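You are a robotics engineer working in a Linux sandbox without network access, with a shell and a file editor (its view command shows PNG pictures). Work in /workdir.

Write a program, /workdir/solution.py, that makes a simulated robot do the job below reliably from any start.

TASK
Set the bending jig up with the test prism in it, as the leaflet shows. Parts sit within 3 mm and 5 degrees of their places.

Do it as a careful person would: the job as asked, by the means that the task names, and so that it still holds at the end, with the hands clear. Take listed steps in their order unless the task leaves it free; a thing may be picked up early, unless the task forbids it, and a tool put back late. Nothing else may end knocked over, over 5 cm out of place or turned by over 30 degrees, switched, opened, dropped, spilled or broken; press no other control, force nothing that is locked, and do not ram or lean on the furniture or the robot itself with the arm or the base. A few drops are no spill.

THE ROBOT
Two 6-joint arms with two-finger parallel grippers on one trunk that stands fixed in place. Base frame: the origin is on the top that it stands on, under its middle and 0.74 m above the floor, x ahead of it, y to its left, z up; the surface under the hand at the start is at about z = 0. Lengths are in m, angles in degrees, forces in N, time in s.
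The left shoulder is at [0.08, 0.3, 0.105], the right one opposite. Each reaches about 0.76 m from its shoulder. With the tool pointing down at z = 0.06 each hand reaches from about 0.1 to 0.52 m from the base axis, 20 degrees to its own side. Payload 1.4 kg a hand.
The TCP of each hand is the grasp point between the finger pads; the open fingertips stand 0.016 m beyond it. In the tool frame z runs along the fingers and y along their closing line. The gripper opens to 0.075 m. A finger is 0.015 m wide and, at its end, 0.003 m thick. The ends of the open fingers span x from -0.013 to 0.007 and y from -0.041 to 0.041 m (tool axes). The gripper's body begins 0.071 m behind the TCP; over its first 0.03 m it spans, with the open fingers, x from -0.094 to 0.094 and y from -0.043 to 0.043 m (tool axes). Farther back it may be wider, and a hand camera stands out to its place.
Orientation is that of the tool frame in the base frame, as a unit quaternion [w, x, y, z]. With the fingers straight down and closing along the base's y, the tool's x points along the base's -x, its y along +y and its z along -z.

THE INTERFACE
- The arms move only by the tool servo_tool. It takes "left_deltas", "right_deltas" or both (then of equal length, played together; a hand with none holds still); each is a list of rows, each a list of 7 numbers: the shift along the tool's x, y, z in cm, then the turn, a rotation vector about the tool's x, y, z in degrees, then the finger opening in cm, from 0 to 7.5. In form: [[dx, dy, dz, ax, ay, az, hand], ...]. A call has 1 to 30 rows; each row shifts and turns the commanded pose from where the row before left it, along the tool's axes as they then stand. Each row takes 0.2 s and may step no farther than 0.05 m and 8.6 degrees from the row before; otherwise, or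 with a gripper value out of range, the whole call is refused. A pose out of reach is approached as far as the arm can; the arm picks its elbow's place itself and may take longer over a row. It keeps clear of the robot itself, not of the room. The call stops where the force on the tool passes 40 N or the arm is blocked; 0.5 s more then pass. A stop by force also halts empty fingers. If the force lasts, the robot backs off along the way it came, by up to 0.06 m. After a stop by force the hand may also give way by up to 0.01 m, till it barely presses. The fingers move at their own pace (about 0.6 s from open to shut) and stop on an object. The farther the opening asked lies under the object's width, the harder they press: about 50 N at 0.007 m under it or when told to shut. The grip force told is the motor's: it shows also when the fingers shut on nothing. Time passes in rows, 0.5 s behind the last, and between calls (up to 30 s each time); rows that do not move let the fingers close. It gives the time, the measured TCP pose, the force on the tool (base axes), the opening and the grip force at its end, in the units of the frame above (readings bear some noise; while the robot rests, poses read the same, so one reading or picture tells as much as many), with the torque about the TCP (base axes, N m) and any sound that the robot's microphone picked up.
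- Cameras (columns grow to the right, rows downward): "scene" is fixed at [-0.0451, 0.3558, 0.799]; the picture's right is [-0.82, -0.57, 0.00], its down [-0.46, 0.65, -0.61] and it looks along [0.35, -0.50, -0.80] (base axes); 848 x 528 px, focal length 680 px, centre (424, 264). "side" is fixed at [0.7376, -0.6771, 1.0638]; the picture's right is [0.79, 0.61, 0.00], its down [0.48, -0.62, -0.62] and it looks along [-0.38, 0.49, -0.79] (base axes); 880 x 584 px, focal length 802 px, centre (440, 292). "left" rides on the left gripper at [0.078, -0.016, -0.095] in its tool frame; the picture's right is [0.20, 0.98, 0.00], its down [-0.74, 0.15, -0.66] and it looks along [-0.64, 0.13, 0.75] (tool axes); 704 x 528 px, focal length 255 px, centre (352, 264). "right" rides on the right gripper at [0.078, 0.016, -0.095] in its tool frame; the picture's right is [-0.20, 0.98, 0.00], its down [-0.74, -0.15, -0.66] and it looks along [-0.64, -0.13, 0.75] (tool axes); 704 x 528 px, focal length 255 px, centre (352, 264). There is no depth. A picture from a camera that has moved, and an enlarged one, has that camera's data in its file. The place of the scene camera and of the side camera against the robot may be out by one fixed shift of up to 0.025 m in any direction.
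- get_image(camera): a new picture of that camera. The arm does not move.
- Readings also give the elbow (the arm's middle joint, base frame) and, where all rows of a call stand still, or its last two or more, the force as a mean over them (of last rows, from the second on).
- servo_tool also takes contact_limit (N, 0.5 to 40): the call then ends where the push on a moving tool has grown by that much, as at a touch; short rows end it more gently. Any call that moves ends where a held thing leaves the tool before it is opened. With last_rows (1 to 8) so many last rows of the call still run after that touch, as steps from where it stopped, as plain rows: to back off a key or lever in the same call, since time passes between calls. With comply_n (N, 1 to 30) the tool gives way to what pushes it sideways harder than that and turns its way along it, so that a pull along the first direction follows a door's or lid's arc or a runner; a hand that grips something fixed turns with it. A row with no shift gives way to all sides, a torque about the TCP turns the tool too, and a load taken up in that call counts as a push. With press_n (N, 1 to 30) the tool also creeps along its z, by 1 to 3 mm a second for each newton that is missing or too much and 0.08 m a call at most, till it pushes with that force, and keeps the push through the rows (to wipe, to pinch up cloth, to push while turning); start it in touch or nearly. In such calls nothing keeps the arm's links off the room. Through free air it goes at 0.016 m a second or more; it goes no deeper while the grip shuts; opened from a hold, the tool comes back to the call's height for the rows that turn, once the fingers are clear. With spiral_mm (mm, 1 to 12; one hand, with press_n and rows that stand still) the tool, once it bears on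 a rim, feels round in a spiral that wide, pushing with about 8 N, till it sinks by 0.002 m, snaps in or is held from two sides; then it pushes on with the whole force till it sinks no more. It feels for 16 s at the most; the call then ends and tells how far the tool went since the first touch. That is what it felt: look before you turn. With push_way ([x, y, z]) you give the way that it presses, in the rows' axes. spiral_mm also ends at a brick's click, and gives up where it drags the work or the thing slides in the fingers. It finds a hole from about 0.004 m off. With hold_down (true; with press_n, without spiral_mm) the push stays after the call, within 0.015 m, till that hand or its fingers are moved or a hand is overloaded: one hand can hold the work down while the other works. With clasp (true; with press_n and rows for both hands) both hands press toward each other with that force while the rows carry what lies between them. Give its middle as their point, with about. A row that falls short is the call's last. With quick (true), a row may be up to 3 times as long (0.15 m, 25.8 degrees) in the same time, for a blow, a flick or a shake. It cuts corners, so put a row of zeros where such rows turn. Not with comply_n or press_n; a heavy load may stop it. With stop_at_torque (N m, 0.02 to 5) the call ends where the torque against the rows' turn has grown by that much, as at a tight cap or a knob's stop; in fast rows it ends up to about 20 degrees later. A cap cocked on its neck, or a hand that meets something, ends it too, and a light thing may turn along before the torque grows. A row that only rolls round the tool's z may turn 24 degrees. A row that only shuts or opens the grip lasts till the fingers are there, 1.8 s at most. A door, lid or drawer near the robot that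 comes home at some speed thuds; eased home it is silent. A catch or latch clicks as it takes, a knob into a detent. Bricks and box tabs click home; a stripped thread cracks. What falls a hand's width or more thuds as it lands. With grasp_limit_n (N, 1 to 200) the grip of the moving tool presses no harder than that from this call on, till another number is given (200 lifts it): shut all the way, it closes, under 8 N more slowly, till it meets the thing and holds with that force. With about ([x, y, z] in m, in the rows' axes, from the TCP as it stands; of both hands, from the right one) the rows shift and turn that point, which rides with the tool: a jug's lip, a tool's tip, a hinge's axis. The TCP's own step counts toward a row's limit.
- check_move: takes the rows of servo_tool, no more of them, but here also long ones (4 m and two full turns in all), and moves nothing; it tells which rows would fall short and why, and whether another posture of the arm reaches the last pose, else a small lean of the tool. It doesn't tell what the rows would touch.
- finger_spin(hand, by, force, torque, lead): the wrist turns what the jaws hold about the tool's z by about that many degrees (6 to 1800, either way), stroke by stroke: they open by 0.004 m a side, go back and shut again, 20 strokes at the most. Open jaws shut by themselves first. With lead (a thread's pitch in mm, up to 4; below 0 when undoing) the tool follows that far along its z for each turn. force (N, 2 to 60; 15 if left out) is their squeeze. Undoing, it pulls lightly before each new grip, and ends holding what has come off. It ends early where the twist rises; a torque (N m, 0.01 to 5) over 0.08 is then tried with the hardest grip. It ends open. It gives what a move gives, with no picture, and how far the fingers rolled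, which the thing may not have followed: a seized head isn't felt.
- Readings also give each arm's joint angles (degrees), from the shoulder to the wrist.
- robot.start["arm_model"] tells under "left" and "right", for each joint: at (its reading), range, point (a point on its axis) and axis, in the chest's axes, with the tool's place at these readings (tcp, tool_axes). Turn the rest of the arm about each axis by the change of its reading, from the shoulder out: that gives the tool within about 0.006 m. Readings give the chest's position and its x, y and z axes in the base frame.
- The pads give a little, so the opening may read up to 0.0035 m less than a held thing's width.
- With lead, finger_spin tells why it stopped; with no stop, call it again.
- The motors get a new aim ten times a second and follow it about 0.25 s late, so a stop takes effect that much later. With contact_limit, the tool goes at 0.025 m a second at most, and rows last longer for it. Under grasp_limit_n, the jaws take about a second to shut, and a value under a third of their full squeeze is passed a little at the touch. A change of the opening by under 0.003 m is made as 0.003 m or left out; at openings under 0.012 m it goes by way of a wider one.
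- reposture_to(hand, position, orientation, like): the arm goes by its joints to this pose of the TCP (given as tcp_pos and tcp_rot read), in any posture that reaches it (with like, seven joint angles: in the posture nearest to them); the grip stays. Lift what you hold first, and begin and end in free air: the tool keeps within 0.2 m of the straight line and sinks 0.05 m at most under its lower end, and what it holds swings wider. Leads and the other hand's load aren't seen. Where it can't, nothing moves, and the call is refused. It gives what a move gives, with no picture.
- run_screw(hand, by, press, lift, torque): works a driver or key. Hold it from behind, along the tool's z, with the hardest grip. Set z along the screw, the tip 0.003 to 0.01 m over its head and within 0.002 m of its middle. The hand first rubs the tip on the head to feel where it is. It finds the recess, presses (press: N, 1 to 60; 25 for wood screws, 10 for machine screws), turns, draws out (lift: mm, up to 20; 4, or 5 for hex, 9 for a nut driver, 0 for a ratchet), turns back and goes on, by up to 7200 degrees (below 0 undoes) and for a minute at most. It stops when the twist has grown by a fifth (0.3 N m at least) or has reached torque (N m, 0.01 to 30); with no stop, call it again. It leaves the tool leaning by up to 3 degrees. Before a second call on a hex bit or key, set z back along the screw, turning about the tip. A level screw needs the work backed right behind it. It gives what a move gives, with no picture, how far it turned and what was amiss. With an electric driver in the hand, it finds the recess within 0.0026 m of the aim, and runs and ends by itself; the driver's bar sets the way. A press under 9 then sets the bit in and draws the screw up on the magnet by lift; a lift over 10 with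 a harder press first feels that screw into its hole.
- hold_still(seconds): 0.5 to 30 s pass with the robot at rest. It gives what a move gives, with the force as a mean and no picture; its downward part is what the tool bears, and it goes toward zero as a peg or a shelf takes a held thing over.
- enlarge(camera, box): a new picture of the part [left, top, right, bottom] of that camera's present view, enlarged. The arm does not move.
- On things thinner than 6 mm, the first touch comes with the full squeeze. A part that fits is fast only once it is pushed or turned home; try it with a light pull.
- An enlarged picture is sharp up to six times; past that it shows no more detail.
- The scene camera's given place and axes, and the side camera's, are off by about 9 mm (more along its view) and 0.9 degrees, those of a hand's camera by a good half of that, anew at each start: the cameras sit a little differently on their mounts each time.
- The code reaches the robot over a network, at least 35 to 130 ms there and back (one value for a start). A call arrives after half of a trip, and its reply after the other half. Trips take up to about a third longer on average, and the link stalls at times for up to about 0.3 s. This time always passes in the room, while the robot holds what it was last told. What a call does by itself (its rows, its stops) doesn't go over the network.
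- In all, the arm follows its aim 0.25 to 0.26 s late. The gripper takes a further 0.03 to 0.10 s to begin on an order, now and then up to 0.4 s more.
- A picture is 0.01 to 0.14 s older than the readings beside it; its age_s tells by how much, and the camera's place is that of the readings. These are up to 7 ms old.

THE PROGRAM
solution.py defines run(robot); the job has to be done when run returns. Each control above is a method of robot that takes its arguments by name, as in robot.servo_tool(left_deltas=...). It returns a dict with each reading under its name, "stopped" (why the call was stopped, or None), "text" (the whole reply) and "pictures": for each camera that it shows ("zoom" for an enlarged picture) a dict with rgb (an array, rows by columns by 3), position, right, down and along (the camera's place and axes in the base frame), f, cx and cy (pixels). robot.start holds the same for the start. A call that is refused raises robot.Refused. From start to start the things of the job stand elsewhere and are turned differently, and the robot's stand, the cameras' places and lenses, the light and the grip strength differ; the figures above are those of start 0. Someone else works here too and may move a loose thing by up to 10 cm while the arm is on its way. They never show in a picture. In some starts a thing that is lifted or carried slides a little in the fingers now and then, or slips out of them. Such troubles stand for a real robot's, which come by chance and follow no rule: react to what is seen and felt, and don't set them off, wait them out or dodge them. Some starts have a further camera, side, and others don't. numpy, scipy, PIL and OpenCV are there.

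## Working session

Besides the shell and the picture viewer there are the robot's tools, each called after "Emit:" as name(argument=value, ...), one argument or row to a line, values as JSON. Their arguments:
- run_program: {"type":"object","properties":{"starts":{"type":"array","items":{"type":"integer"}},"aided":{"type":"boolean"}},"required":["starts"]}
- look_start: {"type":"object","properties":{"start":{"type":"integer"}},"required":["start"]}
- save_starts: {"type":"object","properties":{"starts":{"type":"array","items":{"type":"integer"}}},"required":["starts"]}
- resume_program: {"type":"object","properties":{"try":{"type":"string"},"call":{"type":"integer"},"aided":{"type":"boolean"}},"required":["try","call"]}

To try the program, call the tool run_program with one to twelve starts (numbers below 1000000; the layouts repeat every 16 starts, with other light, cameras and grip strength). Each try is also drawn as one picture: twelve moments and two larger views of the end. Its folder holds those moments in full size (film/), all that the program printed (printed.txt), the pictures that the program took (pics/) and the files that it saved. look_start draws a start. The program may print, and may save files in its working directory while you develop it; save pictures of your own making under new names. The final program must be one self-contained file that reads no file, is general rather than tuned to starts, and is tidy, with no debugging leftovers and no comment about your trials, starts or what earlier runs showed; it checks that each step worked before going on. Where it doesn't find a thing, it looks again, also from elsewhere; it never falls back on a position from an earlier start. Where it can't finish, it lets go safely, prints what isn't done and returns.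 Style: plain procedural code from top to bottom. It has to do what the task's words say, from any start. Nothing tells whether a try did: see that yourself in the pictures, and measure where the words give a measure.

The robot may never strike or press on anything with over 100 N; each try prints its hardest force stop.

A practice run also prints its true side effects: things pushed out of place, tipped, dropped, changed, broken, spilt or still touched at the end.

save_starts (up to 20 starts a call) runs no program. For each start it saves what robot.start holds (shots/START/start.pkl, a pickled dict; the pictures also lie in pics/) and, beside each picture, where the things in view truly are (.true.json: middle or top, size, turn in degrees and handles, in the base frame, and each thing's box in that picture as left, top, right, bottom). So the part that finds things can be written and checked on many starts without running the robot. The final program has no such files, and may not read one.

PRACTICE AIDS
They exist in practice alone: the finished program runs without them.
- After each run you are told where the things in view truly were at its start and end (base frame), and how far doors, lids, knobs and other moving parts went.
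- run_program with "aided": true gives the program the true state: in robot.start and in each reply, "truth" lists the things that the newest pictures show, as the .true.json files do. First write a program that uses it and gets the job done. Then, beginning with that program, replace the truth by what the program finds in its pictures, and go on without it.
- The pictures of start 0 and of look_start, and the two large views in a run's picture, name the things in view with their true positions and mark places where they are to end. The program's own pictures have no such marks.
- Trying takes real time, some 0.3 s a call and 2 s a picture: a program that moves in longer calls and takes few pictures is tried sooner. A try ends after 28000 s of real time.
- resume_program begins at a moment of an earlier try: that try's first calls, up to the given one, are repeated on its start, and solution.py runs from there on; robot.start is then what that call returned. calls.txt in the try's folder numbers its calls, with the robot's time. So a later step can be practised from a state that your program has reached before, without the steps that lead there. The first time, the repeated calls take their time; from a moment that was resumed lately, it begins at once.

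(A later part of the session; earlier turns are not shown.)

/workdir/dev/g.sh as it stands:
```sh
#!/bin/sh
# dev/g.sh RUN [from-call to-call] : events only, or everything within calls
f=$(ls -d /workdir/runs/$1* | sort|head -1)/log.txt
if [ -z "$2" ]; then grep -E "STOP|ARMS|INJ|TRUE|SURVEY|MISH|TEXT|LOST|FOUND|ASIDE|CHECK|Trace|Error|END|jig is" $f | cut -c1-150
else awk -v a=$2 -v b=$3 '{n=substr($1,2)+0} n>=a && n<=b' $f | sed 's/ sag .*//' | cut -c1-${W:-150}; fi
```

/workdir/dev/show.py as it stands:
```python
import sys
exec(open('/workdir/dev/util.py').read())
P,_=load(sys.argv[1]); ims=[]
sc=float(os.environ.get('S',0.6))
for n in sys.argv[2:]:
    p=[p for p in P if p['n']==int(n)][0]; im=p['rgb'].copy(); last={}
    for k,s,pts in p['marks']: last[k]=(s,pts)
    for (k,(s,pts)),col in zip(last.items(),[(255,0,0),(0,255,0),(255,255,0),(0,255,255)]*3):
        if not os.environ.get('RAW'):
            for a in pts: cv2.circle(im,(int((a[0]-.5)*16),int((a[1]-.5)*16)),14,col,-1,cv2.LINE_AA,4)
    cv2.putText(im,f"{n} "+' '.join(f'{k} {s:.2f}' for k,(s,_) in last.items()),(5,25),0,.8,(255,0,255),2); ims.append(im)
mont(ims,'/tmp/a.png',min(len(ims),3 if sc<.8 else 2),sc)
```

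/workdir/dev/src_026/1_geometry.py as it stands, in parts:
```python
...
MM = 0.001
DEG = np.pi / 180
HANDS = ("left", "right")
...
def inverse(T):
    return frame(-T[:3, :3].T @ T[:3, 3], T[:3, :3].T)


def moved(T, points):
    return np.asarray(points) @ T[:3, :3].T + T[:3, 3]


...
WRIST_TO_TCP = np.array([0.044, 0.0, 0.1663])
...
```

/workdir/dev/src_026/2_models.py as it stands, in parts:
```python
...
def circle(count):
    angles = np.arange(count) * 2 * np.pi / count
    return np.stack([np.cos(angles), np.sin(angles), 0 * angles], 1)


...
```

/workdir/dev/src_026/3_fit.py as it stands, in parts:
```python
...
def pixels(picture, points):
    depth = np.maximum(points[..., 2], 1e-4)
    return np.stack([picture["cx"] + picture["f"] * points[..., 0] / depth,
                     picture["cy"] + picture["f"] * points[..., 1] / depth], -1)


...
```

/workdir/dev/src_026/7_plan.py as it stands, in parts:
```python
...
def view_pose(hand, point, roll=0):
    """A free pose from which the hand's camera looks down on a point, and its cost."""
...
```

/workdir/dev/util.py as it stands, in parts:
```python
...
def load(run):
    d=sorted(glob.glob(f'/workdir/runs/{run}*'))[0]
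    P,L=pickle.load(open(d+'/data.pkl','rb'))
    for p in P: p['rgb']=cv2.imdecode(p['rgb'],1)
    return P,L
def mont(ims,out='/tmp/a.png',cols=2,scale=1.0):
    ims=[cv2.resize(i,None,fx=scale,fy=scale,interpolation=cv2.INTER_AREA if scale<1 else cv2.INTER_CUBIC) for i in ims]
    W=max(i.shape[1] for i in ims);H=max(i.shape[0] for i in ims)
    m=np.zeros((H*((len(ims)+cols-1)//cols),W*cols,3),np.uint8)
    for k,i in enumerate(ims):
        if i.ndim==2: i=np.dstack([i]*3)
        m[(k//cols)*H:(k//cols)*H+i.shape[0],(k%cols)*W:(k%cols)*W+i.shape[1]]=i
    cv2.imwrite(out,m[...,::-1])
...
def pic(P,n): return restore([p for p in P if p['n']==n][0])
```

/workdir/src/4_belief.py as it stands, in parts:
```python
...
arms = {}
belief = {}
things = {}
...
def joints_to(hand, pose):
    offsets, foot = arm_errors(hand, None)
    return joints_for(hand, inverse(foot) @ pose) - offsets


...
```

```bash
cd /workdir; dev/g.sh 028_start180; echo; dev/g.sh 028_start181
```

```text
[32 98s] SURVEY {'leaflet': [730, -3], 'base': [490, 103], 'prism': [334, 125], 'pad': [300, 281], 'board': [339, -282], 'crosshead': [310, -50]}
[32 98s] ARMS [-0.7  0.4  0.8  4.3  0.3  0.4] [21.  5.  2.] [-0.3 -0.  -0.   0.1 -1.4 -1.9] [-1. -2. -3.]
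[55 145s] CHECK roller 1 [-0.1  0.   0.2] 0.4
[61 174s] CHECK roller 1 [-0.1  0.2  0.5] 0.6
[65 180s] CHECK roller 1 [-0.3  0.1  0.5] 0.4
[69 186s] CHECK roller 1 [-0.2  0.1  0.5] 0.8
[83 210s] CHECK roller 1 [-0.6 -0.2 -0. ] 0.3
[95 242s] INJECT roller 2 [ 354. -358.   53.]
[96 244s] MISHAP injected drop of roller 2
[96 244s] LOST roller 2 [ 354. -358.   54.]
[98 245s] FOUND roller 2 board [ 350. -356.   22.] z [-0.99 -0.16  0.01] # 35
[123 298s] CHECK roller 2 [-0.4  0.1  0.1] 0.5
[143 360s] MISHAP the prism has slid in the fingers
[147 369s] MISHAP the prism has slid in the fingers
[150 378s] MISHAP the prism has slid in the fingers
[151 378s] ASIDE prism [350. 135.  20.]
[187 460s] CHECK prism [ 0.9  1.4 -0.9] 0.4
[199 484s] MISHAP the fingers don't get to the column 1
[226 534s] CHECK column 1 [0.2 0.5 0.1] 0.3
[252 596s] CHECK column 2 [ 0.3 -0.5 -0.1] 0.3
[266 638s] STOPPED stopped in row 13 (left hand): the held thing left the tool; the commanded pose is now the measured one
[266 638s] MISHAP the left arm was stopped: stopped in row 13 (left hand): the held thing left the tool; the commanded pose is now the measured one
[266 638s] LOST crosshead [312. -47.  73.]
[269 640s] FOUND crosshead table [293. -33.  16.] z [-0.93  0.36  0.  ] # 86
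[272 659s] LOST crosshead [275. -26.  16.]
[272 659s] MISHAP the crosshead is not where it should be
[280 701s] FOUND crosshead table [230.  22.  16.] z [-0.91  0.4   0.  ] # 91
[290 742s] TEXT left hand out of reach, approached as far as the arm can: row 1 (row 1: the arm would meet the robot's body; short by 0.003 m and 0.0 
[290 742s] MISHAP the left arm was stopped: its way is out of reach
[298 761s] TEXT left hand out of reach, approached as far as the arm can: row 5 (row 5: the arm would meet the robot's body; short by 0.003 m and 0.0 
[298 761s] MISHAP the left arm was stopped: its way is out of reach
[301 776s] MISHAP there is no free way for the right arm
[307 793s] TEXT left hand out of reach, approached as far as the arm can: row 5 (row 5: the arm would meet the robot's body; short by 0.005 m and 0.0 
[307 793s] MISHAP the left arm was stopped: its way is out of reach
[310 807s] MISHAP there is no free way for the right arm
[317 824s] TEXT left hand out of reach, approached as far as the arm can: row 1 (row 1: the arm would meet the robot's body; short by 0.004 m and 0.0 
[317 824s] MISHAP the left arm was stopped: its way is out of reach
[329 862s] INJECT crosshead [251.   2.  72.]
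[330 863s] MISHAP injected drop of crosshead
[330 863s] LOST crosshead [233.  10.  73.]
[333 864s] FOUND crosshead table [249.   1.  16.] z [-0.95  0.32  0.  ] # 101
[345 915s] ASIDE crosshead [305.  90.  16.]
[378 994s] ASIDE crosshead [305.  90.   0.]
[424 1111s] CHECK crosshead [-0.   0.8 -0.3] 0.3
[447 1153s] CHECK xh [-1.   1.9 -0.1] [-0.9  0.6 -0.1]
[447 1153s] CHECK pad [ 1.2  0.2 -0. ] 0.8
[449 1165s] END real 1533 cpu 228 MB 248

[34 117s] SURVEY {'crosshead': [358, 152], 'pad': [437, 251], 'leaflet': [581, -167], 'base': [243, -71], 'board': [285, -383], 'prism': [149, 121]}
[34 117s] ARMS [0.2 0.5 0.3 1.3 3.3 2.4] [7. 5. 0.] [ 0.3  0.3  0.  -0.5 -0.5  2. ] [-2. -3. -2.]
[45 142s] INJECT roller 1 [301. -74.  84.]
[46 143s] MISHAP injected drop of roller 1
[46 143s] LOST roller 1 [300. -74.  83.]
[48 145s] FOUND roller 1 base [293. -74.  32.] z [-0.03 -1.    0.  ] # 22
[54 180s] CHECK roller 1 [ 0.2 -1.5 -2.8] 0.4
[57 184s] CHECK roller 1 [-1.  -1.5 -3.1] 0.7
[63 192s] CHECK roller 1 [-1.  -1.5 -2.6] 0.8
[83 222s] CHECK roller 1 [-0.8 -0.3  0.1] 0.7
[110 284s] CHECK roller 2 [-0.5 -0.   0. ] 0.0
[130 326s] CHECK prism [ 0.3 -0.1 -0.9] 0.3
[155 376s] CHECK column 1 [ 0.1  0.8 -0.2] 0.7
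[165 396s] INJECT column 2 [ 265. -239.  140.]
[166 398s] MISHAP injected drop of column 2
[166 398s] LOST column 2 [ 265. -239.  141.]
[221 638s] MISHAP the column 2 can't be found
[236 704s] FOUND column 2 board [ 262. -272.   19.] z [-0.97 -0.23  0.02] # 92
[242 736s] LOST column 2 [ 262. -272.   19.]
[242 736s] MISHAP the column 2 is not where it should be
[293 965s] MISHAP the column 2 can't be found
[339 1162s] FOUND column 2 board [ 315. -526.   23.] z [ 0.24 -0.96  0.15] # 139
[343 1187s] LOST column 2 [ 315. -526.   23.]
[343 1187s] MISHAP the column 2 is not where it should be
[353 1232s] TEXT left hand out of reach, approached as far as the arm can: row 24 (row 24: the arm would meet the other arm; short by 0.011 m and 2.0 
[353 1232s] MISHAP the left arm was stopped: its way is out of reach
[354 1233s] TEXT left hand out of reach, approached as far as the arm can: row 3 (row 3: the arm would meet the other arm; short by 0.005 m and 1.0 de
[354 1233s] MISHAP the left arm was stopped: its way is out of reach
[355 1234s] TEXT left hand out of reach, approached as far as the arm can: row 1 (row 1: the arm would meet the other arm; short by 0.014 m and 2.0 de
[355 1234s] MISHAP the left arm was stopped: its way is out of reach
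[356 1235s] TEXT left hand out of reach, approached as far as the arm can: row 1 (row 1: the arm would meet the other arm; short by 0.013 m and 2.0 de
[356 1235s] MISHAP the left arm was stopped: its way is out of reach
[357 1236s] TEXT left hand out of reach, approached as far as the arm can: row 1 (row 1: the arm would meet the other arm; short by 0.014 m and 2.0 de
[357 1236s] MISHAP the left arm was stopped: its way is out of reach
[358 1237s] TEXT left hand out of reach, approached as far as the arm can: row 1 (row 1: the arm would meet the other arm; short by 0.013 m and 2.0 de
[358 1237s] MISHAP the left arm was stopped: its way is out of reach
[358 1237s] END real 1775 cpu 456 MB 262
```

```bash
cd /workdir; W=220 dev/g.sh 028_start181 343 355 | grep -v -E "fit|cand"; echo; W=220 dev/g.sh 028_start180 280 329 | grep -v -E "fit|cand|rss"
```

```text
[343 1187s]   rss 263 262
[343 1187s] LOST column 2 [ 315. -526.   23.]
[343 1187s] MISHAP the column 2 is not where it should be
[345 1196s]   swing r z=175 err [ 0.6 -1.5  1. ] 0.3 F [-1. -1.  3.] w=40.0
[347 1204s]   swing r z=245 err [-1.7  1.8 -3.8] 1.0 F [-1.  0.  2.] w=40.0
[353 1232s] TEXT left hand out of reach, approached as far as the arm can: row 24 (row 24: the arm would meet the other arm; short by 0.011 m and 2.0 degrees)
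[353 1232s] MISHAP the left arm was stopped: its way is out of reach
[354 1233s] TEXT left hand out of reach, approached as far as the arm can: row 3 (row 3: the arm would meet the other arm; short by 0.005 m and 1.0 degrees)
[354 1233s] MISHAP the left arm was stopped: its way is out of reach
[355 1234s] TEXT left hand out of reach, approached as far as the arm can: row 1 (row 1: the arm would meet the other arm; short by 0.014 m and 2.0 degrees)
[355 1234s] MISHAP the left arm was stopped: its way is out of reach

[280 701s] FOUND crosshead table [230.  22.  16.] z [-0.91  0.4   0.  ] # 91
[280 701s] PLAN crosshead None
[280 701s] PLAN crosshead None
[280 701s] PLAN crosshead None
[280 701s] PLAN crosshead ('left', 3.92, [-81, -9, 142, 16, -34, -51], [-32.0, 0.0, 34.0], 35)
[282 724s]   swing r z=248 err [-4.9  3.1 -0.3] 1.5 F [-2.  1.  2.] w=26.0
[284 735s]   swing l z=65 err [1.9 0.2 1.5] 0.3 F [-2.  0.  2.] w=34.9
[286 737s]   swing l z=55 err [-0.   2.  -0.5] 0.1 F [-1.  1.  2.] w=34.9
[287 739s]   swing l z=55 err [-1.  -0.4 -1.3] 0.1 F [-1. -1.  1.] w=34.9
[288 741s]   shift l z=22 err [ 1.8 -6.9  4.6] 1.4 F [-1. -1.  3.] w=34.9
[290 742s] TEXT left hand out of reach, approached as far as the arm can: row 1 (row 1: the arm would meet the robot's body; short by 0.003 m and 0.0 degrees)
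[290 742s] MISHAP the left arm was stopped: its way is out of reach
[291 746s]   shift l z=97 err [-0.2  5.1 -7. ] 1.9 F [ 0.  0. -4.] w=34.9
[291 746s] PLAN crosshead None
[291 746s] PLAN crosshead None
[291 746s] PLAN crosshead None
[291 746s] PLAN crosshead ('left', 4.32, [-81, -7, 140, 15, -34, -51], [-32.0, 0.0, 34.0], 35)
[292 750s]   swing l z=57 err [0. 0. 0.] 0.0 F [-2. -0.  3.] w=34.9
[294 753s]   swing l z=55 err [-0.9  2.6 -5.6] 1.0 F [ 1.  4. -0.] w=34.9
[295 755s]   swing l z=55 err [ 0.4  0.2 -0.9] 0.3 F [-2.  1.  3.] w=34.9
[296 758s]   swing l z=55 err [ 1.2  0.6 -1.3] 0.1 F [-2.  0.  3.] w=34.9
[297 760s]   swing l z=55 err [ 0.2  0.9 -1.5] 0.0 F [-2. -1.  3.] w=34.9
[298 761s] TEXT left hand out of reach, approached as far as the arm can: row 5 (row 5: the arm would meet the robot's body; short by 0.003 m and 0.0 degrees)
[298 761s] MISHAP the left arm was stopped: its way is out of reach
[299 765s]   shift l z=98 err [ 0.4 -0.2 -5.8] 0.6 F [-0. -1. -2.] w=34.9
[299 765s] PLAN crosshead None
[299 765s] PLAN crosshead None
[299 765s] PLAN crosshead None
[299 765s] PLAN crosshead ('right', 4.68, [81, 30, 94, 69, 42, 111], [-32.0, 0.0, 34.0], 35)
[301 776s]   swing l z=240 err [0. 0. 0.] 0.0 F [ 1. -0.  2.] w=34.9
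[301 776s] MISHAP there is no free way for the right arm
[301 776s] PLAN crosshead None
[301 776s] PLAN crosshead None
[301 776s] PLAN crosshead None
[301 776s] PLAN crosshead ('left', 4.72, [-81, -7, 140, 15, -34, -50], [-32.0, 0.0, 34.0], 35)
[303 786s]   swing l z=65 err [-2.8  3.8 -4. ] 0.6 F [-2. -2.  4.] w=34.9
[305 789s]   swing l z=55 err [-1.6  0.1 -0.2] 0.3 F [-2. -0.  2.] w=34.9
[306 791s]   swing l z=55 err [-0.  -0.3  0.9] 0.3 F [-2. -0.  2.] w=34.9
[307 793s] TEXT left hand out of reach, approached as far as the arm can: row 5 (row 5: the arm would meet the robot's body; short by 0.005 m and 0.0 degrees)
[307 793s] MISHAP the left arm was stopped: its way is out of reach
[308 796s]   shift l z=96 err [ 0.4  0.7 -3.7] 0.9 F [ 1.  0. -3.] w=34.9
[308 796s] PLAN crosshead None
[308 796s] PLAN crosshead None
[308 796s] PLAN crosshead None
[308 796s] PLAN crosshead ('right', 5.05, [81, 30, 95, 68, 42, 111], [-32.0, 0.0, 34.0], 35)
[310 807s]   swing l z=242 err [0. 0. 0.] 0.0 F [ 2. -1.  3.] w=34.9
[310 807s] MISHAP there is no free way for the right arm
[310 807s] PLAN crosshead None
[310 807s] PLAN crosshead None
[310 807s] PLAN crosshead None
[310 807s] PLAN crosshead ('left', 5.11, [-80, -6, 140, 15, -34, -50], [-32.0, 0.0, 34.0], 35)
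[312 818s]   swing l z=65 err [-4.2  3.9 -1.4] 0.8 F [-2. -2.  2.] w=34.9
[314 821s]   swing l z=55 err [-0.5  0.4 -0.9] 0.3 F [-1.  3.  0.] w=34.9
[315 823s]   shift l z=21 err [ 1.1 -1.3  5. ] 0.4 F [-0.  1.  1.] w=34.9
[317 824s] TEXT left hand out of reach, approached as far as the arm can: row 1 (row 1: the arm would meet the robot's body; short by 0.004 m and 0.0 degrees)
[317 824s] MISHAP the left arm was stopped: its way is out of reach
[318 828s]   shift l z=97 err [-0.9  1.6 -6.4] 0.9 F [ 1.  0. -3.] w=34.9
[318 828s] PLAN crosshead None
[318 828s] PLAN crosshead None
[318 828s] PLAN crosshead None
[318 828s] PLAN crosshead ('right', 8.0, [64, 31, 87, 62, 1, -3], [-1.0, -20.0, 11.0], 52)
[320 838s]   swing l z=237 err [0. 0. 0.] 0.0 F [ 2. -2.  0.] w=34.9
[322 851s]   swing r z=69 err [-6.8  6.9 -1.1] 2.2 F [ 0. -1.  2.] w=52.1
[324 854s]   swing r z=59 err [-0.9  1.3  0.8] 0.6 F [-1. -1.  2.] w=52.1
[325 856s]   shift r z=27 err [-1.6  0.3  0.1] 0.6 F [1. 0. 2.] w=52.1
[327 857s]   fingers right 0 38.4 57.0
[329 862s] INJECT crosshead [251.   2.  72.]
```

```bash
cd /workdir; grep -E "^ *35[23]" runs/028_start181/calls.txt | cut -c1-300; cat dev/util.py; python3 - <<'EOF'
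exec(open('/workdir/dev/util.py').read())
P,_=load('028_start181')
p=P[-1]; s=p['state']
things.update(s['things']); belief.update(s['belief']); arms.update(s['arms'])
for roll in (-50,50):
    c,T=view_pose('left',np.array([.315,-.526,.023]),roll)
    print(c, T is not None and (T[:3,3].round(3), moved(T,-WRIST_TO_TCP).round(3), (joints_to('left',T)/DEG).round()))
EOF
```

```text
352 1226.5 s servo_tool
353 1231.9 s servo_tool
import pickle,cv2,numpy as np,glob,os
for _f in sorted(glob.glob('/workdir/src/*.py')): exec(compile(open(_f).read(),_f,'exec'))
np.set_printoptions(precision=2,suppress=True,linewidth=170)
def load(run):
    d=sorted(glob.glob(f'/workdir/runs/{run}*'))[0]
    P,L=pickle.load(open(d+'/data.pkl','rb'))
    for p in P: p['rgb']=cv2.imdecode(p['rgb'],1)
    return P,L
def mont(ims,out='/tmp/a.png',cols=2,scale=1.0):
    ims=[cv2.resize(i,None,fx=scale,fy=scale,interpolation=cv2.INTER_AREA if scale<1 else cv2.INTER_CUBIC) for i in ims]
    W=max(i.shape[1] for i in ims);H=max(i.shape[0] for i in ims)
    m=np.zeros((H*((len(ims)+cols-1)//cols),W*cols,3),np.uint8)
    for k,i in enumerate(ims):
        if i.ndim==2: i=np.dstack([i]*3)
        m[(k//cols)*H:(k//cols)*H+i.shape[0],(k%cols)*W:(k%cols)*W+i.shape[1]]=i
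    cv2.imwrite(out,m[...,::-1])
def draw(p,m,T,screens=(),im=None,col=(255,0,0)):
    im=p['rgb'].copy() if im is None else im
    for a in pixels(p,moved(T,visible_edges(p,m,T,screens)[0])): cv2.circle(im,(int((a[0]-.5)*16),int((a[1]-.5)*16)),10,col,-1,cv2.LINE_AA,4)
    return im
def rpose(r,h):
    q=r[h+'_tcp_rot']
    return frame(r[h+'_tcp_pos'],Rotation.from_quat([q[1],q[2],q[3],q[0]]).as_matrix())
def cpose(p):
    u,_,v=np.linalg.svd(np.stack([p['right'],p['down'],p['along']],1))
    return frame(p['position'],u@v)
def jread(r,h):
    a=np.array(r[h+'_joint angles'])[[0,1,3,4,5,6]]; a[4]-=90
    return a*DEG*([-1,1,1,1,-1,-1] if h=='left' else 1)
import json
KIND={'bending jig base':'base','jig parts board':'board','test prism':'prism','crosshead':'crosshead','pressure pad':'pad','leaflet':'leaflet','support roller':'roller','guide column':'column'}
def true_pose(t):
    k=KIND[t['name']]; c=t['centre']
    if k=='roller': return frame(c)@spun(2,t['yaw'])@spun(0,90)
    return frame([c[0],c[1],c[2] if k in('prism','column') else t['foot_top_z'][0]])@spun(2,t['yaw']+(90 if k=='crosshead' else 0))
def truths(s):
    T={}
    for f in sorted(glob.glob(f'/workdir/shots/{s}/pics/*.true.json')):
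        for t in json.load(open(f))['things']: T[KIND[t['name']]]=true_pose(t)
    return T
def shot(s): return pickle.load(open(f'/workdir/shots/{s}/start.pkl','rb'))
def restore(p):
    st=p['state']; things.clear(); things.update({n:dict(t) for n,t in st['things'].items()}); belief.update({k:v.copy() for k,v in st['belief'].items()}); arms.update({h:dict(a) for h,a in st['arms'].items()})
    if p['camera'] in HANDS: p['fingers']=finger_model(round(arms[p['camera']]['width']))
    else: p['arms']=[b for h in HANDS for b in((links_model(h),np.eye(4)),(hand_model(75),true_tool(h)))]
    return p
def pic(P,n): return restore([p for p in P if p['n']==n][0])
2.2523883319065328 (array([ 0.25, -0.32,  0.17]), array([ 0.18, -0.21,  0.29]), array([-78.,  51.,  36.,  35.,  -7.,  44.]))
2.231234568160846 (array([ 0.25, -0.32,  0.17]), array([ 0.25, -0.19,  0.29]), array([-70.,  51.,  37.,  35.,  -1., -52.]))
```

```bash
cd /workdir; dev/g.sh 028_start184; echo; dev/g.sh 028_start188;
```

```text
[31 99s] SURVEY {'base': [450, 118], 'crosshead': [395, 296], 'pad': [578, 279], 'leaflet': [695, -1], 'board': [301, -210], 'prism': [146, 152]}
[31 99s] ARMS [-0.2  0.2 -0.1 -2.5  0.7  0.3] [-10.   2.  -1.] [-0.   0.5 -0.3  0.8  0.7  1.9] [ 1. -0. -1.]
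[41 125s] INJECT roller 1 [485.  68. 142.]
[42 126s] MISHAP injected drop of roller 1
[42 126s] LOST roller 1 [484.  69. 142.]
[45 128s] FOUND roller 1 table [592. -16.   5.] z [ 0.01 -1.    0.  ] # 21
[45 128s] LOST roller 1 [592. -16.   5.]
[45 128s] MISHAP no hand can take the roller 1 where it seems to lie
[48 152s] FOUND roller 1 table [595. -16.   5.] z [ 0.01 -1.    0.  ] # 23
[48 152s] LOST roller 1 [595. -16.   5.]
[48 152s] MISHAP no hand can take the roller 1 where it seems to lie
[53 197s] FOUND roller 1 base [584. -10.  15.] z [ 0.06 -1.   -0.03] # 24
[59 236s] CHECK roller 1 [136.7 -30.2 -19.2] 35.8
[64 245s] LOST roller 1 [589. -10.  16.]
[64 245s] MISHAP the roller 1 is not where it should be
[82 315s] FOUND roller 1 base [584.  -5.  18.] z [ 0.05 -1.   -0.05] # 34
[84 336s] CHECK roller 1 [129.1 -29.4 -17.3] 36.7
[88 343s] CHECK roller 1 [128.1 -29.7 -18. ] 36.3
[93 351s] CHECK roller 1 [128.3 -29.7 -18. ] 36.0
[98 359s] CHECK roller 1 [128.6 -29.6 -17.9] 35.7
[99 361s] MISHAP the fingers don't get to the roller 1
[101 368s] CHECK roller 1 [129.8 -30.2 -17.7] 35.1
[104 372s] CHECK roller 1 [129.2 -30.6 -17.9] 35.2
[108 378s] CHECK roller 1 [128.9 -30.6 -17.9] 35.8
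[114 387s] CHECK roller 1 [128.8 -29.9 -18.1] 36.2
[115 389s] MISHAP the fingers don't get to the roller 1
[117 396s] CHECK roller 1 [129.1 -30.8 -18.1] 36.2
[121 403s] CHECK roller 1 [129.1 -30.7 -17.9] 36.9
[127 414s] CHECK roller 1 [129.  -31.  -17.7] 36.4
[131 420s] CHECK roller 1 [128.1 -30.5 -18. ] 37.0
[133 424s] MISHAP the fingers don't get to the roller 1
[136 433s] CHECK roller 1 [129.3 -31.1 -17.6] 36.3
[141 442s] CHECK roller 1 [129.2 -31.3 -17.9] 36.3
[144 446s] CHECK roller 1 [129.2 -31.3 -18. ] 36.5
[147 450s] CHECK roller 1 [129.2 -31.1 -17.9] 36.5
[148 452s] MISHAP the fingers don't get to the roller 1
[150 460s] CHECK roller 1 [130.  -31.2 -17.4] 36.2
[154 467s] CHECK roller 1 [129.  -31.3 -17.9] 36.1
[159 476s] CHECK roller 1 [128.7 -31.2 -18.2] 36.0
[164 484s] CHECK roller 1 [129.  -31.2 -18.2] 36.2
[165 487s] MISHAP the fingers don't get to the roller 1
[168 502s] END real 824 cpu 148 MB 254

[34 101s] SURVEY {'crosshead': [415, 202], 'leaflet': [698, 62], 'board': [485, -171], 'base': [277, -10], 'prism': [207, 241], 'pad': [219, 133]}
[34 101s] ARMS [ 0.5  0.1 -0.  -1.8  4.1 -3. ] [-7.  8. -1.] [ 0.   0.7  0.1 -0.7 -0.1 -2.9] [-2.  2.  0.]
[46 127s] INJECT roller 1 [326. -14. 102.]
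[47 128s] MISHAP injected drop of roller 1
[47 128s] LOST roller 1 [326. -13. 101.]
[49 130s] FOUND roller 1 base [327. -12.  35.] z [-0.02 -1.    0.02] # 23
[51 143s] CHECK roller 1 [ 0.3 -0.6  0. ] 1.1
[73 189s] CHECK roller 2 [0.1 0.5 0.1] 0.6
[84 222s] ASIDE prism [260. 180.  20.]
[113 278s] CHECK prism [ 0.9 -0.2 -0.7] 0.4
[136 335s] CHECK column 1 [0.1 0.5 0.4] 0.6
[146 354s] INJECT column 2 [377. -85. 145.]
[147 356s] MISHAP injected drop of column 2
[147 356s] LOST column 2 [377. -85. 145.]
[173 489s] FOUND column 2 board [ 423. -129.   14.] z [ 0.04 -1.    0.02] # 65
[177 514s] LOST column 2 [ 423. -129.   14.]
[177 514s] MISHAP the column 2 is not where it should be
[191 576s] FOUND column 2 board [469. -66.  20.] z [-1.   -0.07 -0.06] # 74
[196 615s] LOST column 2 [469. -66.  20.]
[196 615s] MISHAP the column 2 is not where it should be
[197 615s] FOUND column 2 board [470. -72.  16.] z [-1.   -0.05 -0.01] # 76
[199 629s] LOST column 2 [470. -72.  16.]
[199 629s] MISHAP the column 2 is not where it should be
[246 863s] FOUND column 2 base [417. -28.  47.] z [-1.   -0.02  0.02] # 99
[251 900s] LOST column 2 [417. -28.  47.]
[251 900s] MISHAP the column 2 is not where it should be
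[287 1059s] FOUND column 2 base [415.  -1.  55.] z [-1.   -0.09 -0.03] # 118
[290 1075s] LOST column 2 [415.  -1.  55.]
[290 1075s] MISHAP the column 2 is not where it should be
[309 1152s] FOUND column 2 base [317.  77.  24.] z [-1.    0.04  0.  ] # 130
[312 1172s] LOST column 2 [317.  77.  24.]
[312 1172s] MISHAP the column 2 is not where it should be
[315 1189s] FOUND column 2 board [ 412. -189.   10.] z [-0.06 -0.99  0.1 ] # 133
[320 1219s] LOST column 2 [ 412. -189.   10.]
[320 1219s] MISHAP the column 2 is not where it should be
[365 1433s] FOUND column 2 base [417. -28.  47.] z [-1.   -0.03  0.01] # 157
[370 1470s] LOST column 2 [417. -28.  47.]
[370 1470s] MISHAP the column 2 is not where it should be
[395 1581s] FOUND column 2 base [ 315. -103.   22.] z [ 1.   -0.02 -0.01] # 170
[398 1598s] LOST column 2 [ 315. -103.   22.]
[398 1598s] MISHAP the column 2 is not where it should be
[399 1598s] FOUND column 2 board [ 422. -213.   19.] z [ 0.07 -1.   -0.03] # 172
[402 1618s] LOST column 2 [ 422. -213.   19.]
[402 1618s] MISHAP the column 2 is not where it should be
[447 1834s] FOUND column 2 base [396. -12.  61.] z [-1.   -0.01  0.03] # 194
[450 1853s] LOST column 2 [396. -12.  61.]
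[450 1853s] MISHAP the column 2 is not where it should be
[452 1866s] END real 2486 cpu 767 MB 273
```

View /workdir/runs/028_start188/film.png

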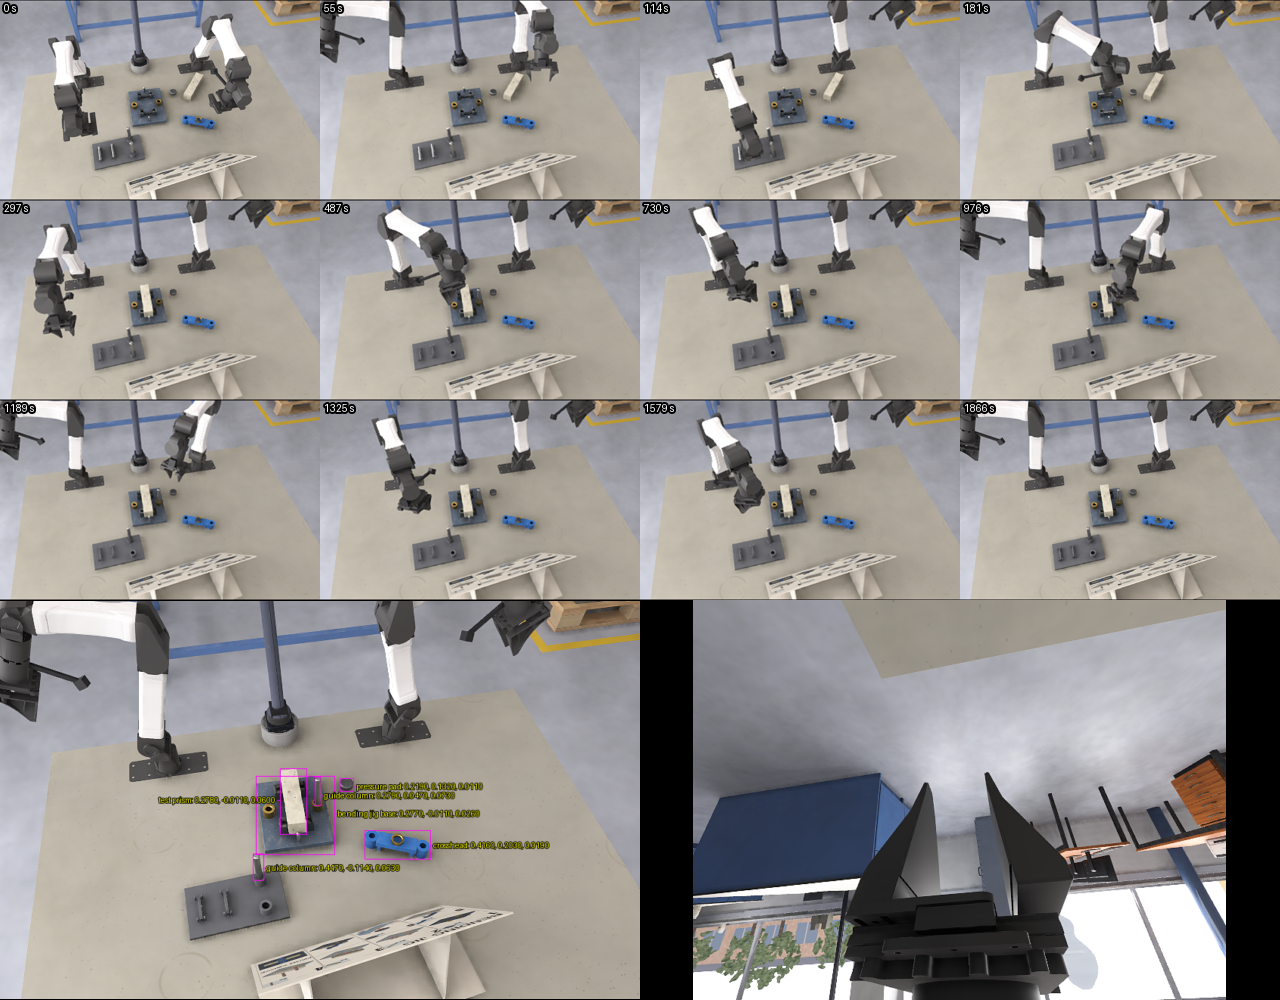

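```bash
cd /workdir; python3 dev/show.py 028_start184 21 24 34 ; cp /tmp/a.png /tmp/b.png; RAW=1 python3 dev/show.py 028_start188 51 52 53; python3 -c "
from PIL import Image
a=Image.open('/tmp/a.png');b=Image.open('/tmp/b.png')
c=Image.new('RGB',(max(a.width,b.width),a.height+b.height));c.paste(b,(0,0));c.paste(a,(0,b.height));c.save('/tmp/a.png')"
```

```text
(no output)
```

View /tmp/a.png

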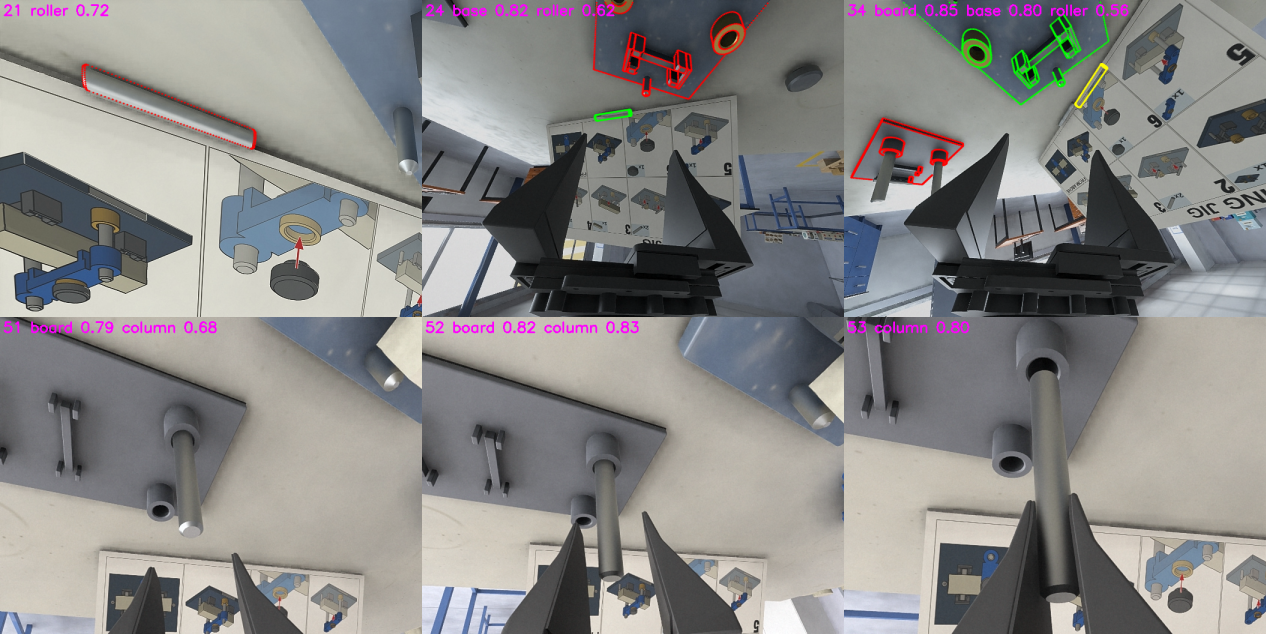

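```bash
cd /workdir; dev/g.sh 028_start180 131 150 | grep -v -E "cand|rss|base s="; dev/g.sh 028_start186 | sed -n 3,22p
```

```text
[131 331s]   swing l z=68 err [-0.2 -0.1  2. ] 0.5 F [-1. -0.  2.] w=64.3
[132 333s]   shift l z=27 err [-0.5  1.   1. ] 0.2 F [-2.  1.  3.] w=64.3
[133 333s]   fit #45 left f374 prism s=0.80 sh=1.00 chi=0 [-0.4  0.2 -0.4] [ 0.1  0.1 -0. ]
[133 333s]   fit #45 left f374 prism s=0.80 sh=1.00 chi=0 [-0.5  0.2 -0.4] [ 0.2  0.2 -0. ]
[134 334s]   fingers left 0 39.9 57.0
[135 336s]   shift l z=59 err [ -0.4  -1.4 -12.6] 1.5 F [ 0. -1. -8.] w=39.9
[136 336s]   fit #46 left f376 prism s=0.78 sh=1.00 chi=1 [ 0.6 -0.   2.2] [ 0.  -1.9 -0. ]
[136 336s]   fit #46 left f376 prism s=0.78 sh=1.00 chi=0 [-0.3 -0.  -0.6] [0. 1. 0.]
[136 336s] PLAN prism ('left', 0.41, [-18, 37, 70, 66, 7, -107], [-3.0, -0.0, 6.0], 0)
[139 352s]   swing l z=97 err [-5.2  9.7 -5. ] 3.2 F [ 0. -0. -4.] w=39.9
[140 352s]   fit #47 left f370 prism s=0.78 sh=1.00 chi=0 [-0.1  0.   0.3] [-0.   0.2  0.1]
[140 352s]   fit #47 left f370 prism s=0.82 sh=1.00 chi=0 [-0.6 -0.  -1.2] [0.  1.8 0.1]
[140 352s]   fit #47 left f370 prism s=0.79 sh=1.00 chi=0 [-0.4 -0.  -1.4] [ 0.   1.2 -0. ]
[140 352s]   SEAT prism [-10.2  -6.4  23.7] [-1.4  1.2  0.4]
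[141 358s]   swing l z=84 err [-2.6  1.3 -1.7] 0.6 F [-6.  2. -5.] w=39.9
[142 360s]   swing l z=84 err [-0.5  0.2  0.1] 0.4 F [-0. -1. -4.] w=39.9
[143 360s]   fit #48 left f374 prism s=0.78 sh=1.00 chi=0 [0.5 0.  1.5] [-0.  -1.7  0. ]
[143 360s]   fit #48 left f374 prism s=0.82 sh=0.93 chi=1 [-7.9 -0.   0.7] [-0.  -0.9 -0. ]
[143 360s]   fit #48 left f374 prism s=0.82 sh=0.93 chi=0 [-0. -0.  0.] [-0.  0. -0.]
[143 360s]   SEAT prism [ 7.7 -0.3 17.7] [-0.   1.3 -0.1]
[143 360s] MISHAP the prism has slid in the fingers
[144 364s]   shift l z=96 err [1.  0.  0.2] 0.4 F [-8.  2. -7.] w=39.9
[145 364s]   fit #49 left f344 prism s=0.81 sh=1.00 chi=0 [ 0.4 -0.  -0.1] [-0.   0.1  0. ]
[145 364s]   fit #49 left f344 prism s=0.84 sh=1.00 chi=0 [ 0.9 -0.  -0.3] [-0.   0.3  0. ]
[145 364s] PLAN prism ('left', 0.77, [-18, 37, 70, 67, 6, -107], [5.0, -0.0, 7.0], 0)
[146 369s]   swing l z=98 err [-0.8  1.  -0.9] 0.3 F [-8.  1. -8.] w=39.9
[147 369s]   fit #50 left f346 prism s=0.74 sh=1.00 chi=1 [-2.8  0.   0.8] [-0.1 -1.1  0.1]
[147 369s]   fit #50 left f346 prism s=0.80 sh=1.00 chi=1 [ 7.1  0.  -2. ] [-0.  2.  0.]
[147 369s]   fit #50 left f346 prism s=0.83 sh=1.00 chi=0 [ 0.5 -0.   1.6] [-0.1 -1.5  0. ]
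[147 369s]   SEAT prism [-8.3 -1.1 28.9] [-0.2 -1.7  0.1]
[147 369s] MISHAP the prism has slid in the fingers
[148 369s]   fit #51 left f380 prism s=0.78 sh=1.00 chi=1 [0.9 0.  2.8] [-0.  -2.9  0. ]
[148 369s]   fit #51 left f380 prism s=0.83 sh=1.00 chi=0 [0.5 0.  1.6] [-0.1 -1.5 -0. ]
[148 369s]   fit #51 left f380 prism s=0.80 sh=1.00 chi=0 [-0.5  0.  -1.6] [0.  1.5 0. ]
[148 369s] PLAN prism ('left', 1.22, [-19, 37, 68, 68, 5, -108], [-3.0, -0.0, 7.0], 0)
[149 378s]   swing l z=99 err [ 0.9  0.1 -0.3] 0.2 F [ 0. -0. -4.] w=39.9
[150 378s]   fit #52 left f374 prism s=0.79 sh=1.00 chi=0 [0.4 0.  1.3] [-0.  -1.4  0. ]
[150 378s]   fit #52 left f374 prism s=0.85 sh=0.97 chi=1 [-6.6 -0.   0.2] [-0.  -0.2 -0. ]
[150 378s]   fit #52 left f374 prism s=0.85 sh=0.97 chi=0 [-0. -0.  0.] [-0.  0. -0.]
[150 378s]   SEAT prism [ 6.3  0.7 31.6] [ 0.1  0.3 -0.2]
[150 378s] MISHAP the prism has slid in the fingers
[53 144s] CHECK roller 1 [0.1 0.7 0.2] 0.3
[75 190s] CHECK roller 2 [-0.7  0.3  0.1] 0.3
[97 235s] CHECK prism [ 0.3  1.4 -0.8] 0.3
[107 258s] INJECT column 1 [398. -41. 200.]
[108 259s] MISHAP injected drop of column 1
[108 259s] LOST column 1 [398. -41. 199.]
[110 260s] FOUND column 1 table [494.  57.   7.] z [ 0.79 -0.61  0.  ] # 40
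[122 308s] ASIDE column 1 [260.  45.   7.]
[135 370s] MISHAP there is no free way for the right arm
[135 370s] MISHAP there is no free way for the right arm
[158 433s] MISHAP the column 1 does not go home
[172 460s] CHECK column 1 [ 0.6 -0.1 -0. ] 0.3
[192 500s] CHECK column 2 [-0.5 -0.1  0.2] 0.2
[227 578s] CHECK crosshead [-0.2  1.  -0.3] 0.2
[250 637s] CHECK xh [ 0.9  1.2 -0.2] [ 0.   1.7 -0.5]
[250 637s] CHECK pad [-0.8 -0.8  0.3] 0.2
[253 652s] END real 1165 cpu 181 MB 235
```

```bash
cd /workdir; S=0.9 python3 dev/show.py 028_start180 47 48; dev/g.sh 028_start186 122 140 | grep -v -E "cand|rss|fit"
```

```text
[122 308s] PLAN column 1 None
[122 308s] PLAN column 1 None
[122 308s] PLAN column 1 None
[122 308s] ASIDE column 1 [260.  45.   7.]
[123 344s]   swing l z=55 err [-1.6  1.3  0.7] 0.5 F [-1. -1.  1.] w=12.7
[125 347s]   shift l z=46 err [0.5 0.3 0.7] 0.4 F [-1. -1.  1.] w=12.7
[126 349s]   shift l z=37 err [ 1.6 -0.1  1.4] 0.4 F [1. 0. 0.] w=12.7
[127 350s]   shift l z=29 err [1.  0.7 0.3] 0.5 F [ 0. -0.  1.] w=12.7
[128 352s]   shift l z=20 err [1.5 0.1 2.3] 0.5 F [1. 0. 1.] w=12.7
[129 353s]   shift l z=12 err [ 1.9 -0.4  6.6] 0.4 F [-0.  0.  5.] w=12.7
[130 354s]   shift l z=11 err [ 1.6 -0.2  7.8] 0.4 F [ 0. -2.  6.] w=12.7
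[131 356s]   fingers left 26 25.7 0.0
[132 357s]   shift l z=36 err [ 2.8 -1.6  0.7] 0.4 F [-0.  1. -4.] w=25.7
[133 357s] PLAN column 1 ('right', 3.26, [84, 43, 79, 67, 27, -63], [37, -8, 133, -8, -7, -3], [30.0, 0.0, 30.0], 40)
[135 370s]   swing l z=248 err [ 1.3 -2.1  0.8] 0.6 F [0. 0. 3.] w=25.7
[135 370s] MISHAP there is no free way for the right arm
[135 370s] PLAN column 1 ('right', 3.66, [84, 43, 79, 67, 27, -63], [37, -8, 133, -8, -7, -3], [30.0, 0.0, 30.0], 40)
[135 370s] MISHAP there is no free way for the right arm
[135 370s] PLAN column 1 ('right', 3.71, [80, 38, 83, 63, 18, -68], [52, -5, 138, -21, 35, 16], [33.0, 0.0, 24.0], 40)
[138 391s]   swing r z=54 err [ 1.2 -6.6 -0.2] 1.5 F [ 1. -1.  3.] w=40.1
[140 393s]   swing r z=44 err [-0.  -2.5 -1.3] 0.8 F [-0. -3.  1.] w=40.1
```

View /tmp/a.png

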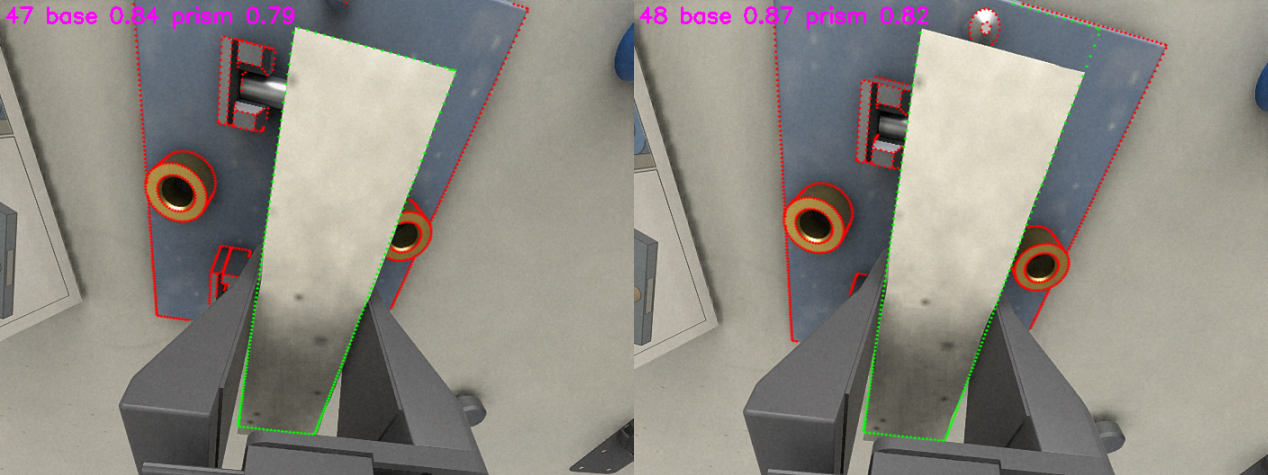

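```bash
cd /workdir; cat > /tmp/v.py <<'EOF'
exec(open('/workdir/dev/util.py').read())
ims=[]
for run,ns in (('028_start180',(46,47)),('028_start188',(51,53)),('028_start181',(2,30))):
  P,_=load(run)
  for n in ns:
    p=pic(P,n); h=p['camera']
    if h not in HANDS: continue
    im=p['rgb'].copy(); back=inverse(arms[h]['mount'])
    for x,z,col in ((-2,-68,(255,0,0)),(-2,-62,(0,255,0)),(-20,-62,(255,255,0)),(-90,-68,(0,255,255)),(-90,-60,(255,0,255))):
        pts=pixels(p,moved(back,MM*np.array([[x,y,z] for y in range(-50,51,2)])))
        for a in pts: cv2.circle(im,(int(a[0]),int(a[1])),1,col,-1)
    ims.append(cv2.convertScaleAbs(im[250:],alpha=1.6))
mont(ims,'/tmp/a.png',2,1.0)
EOF
python3 /tmp/v.py
```

```text
(no output)
```

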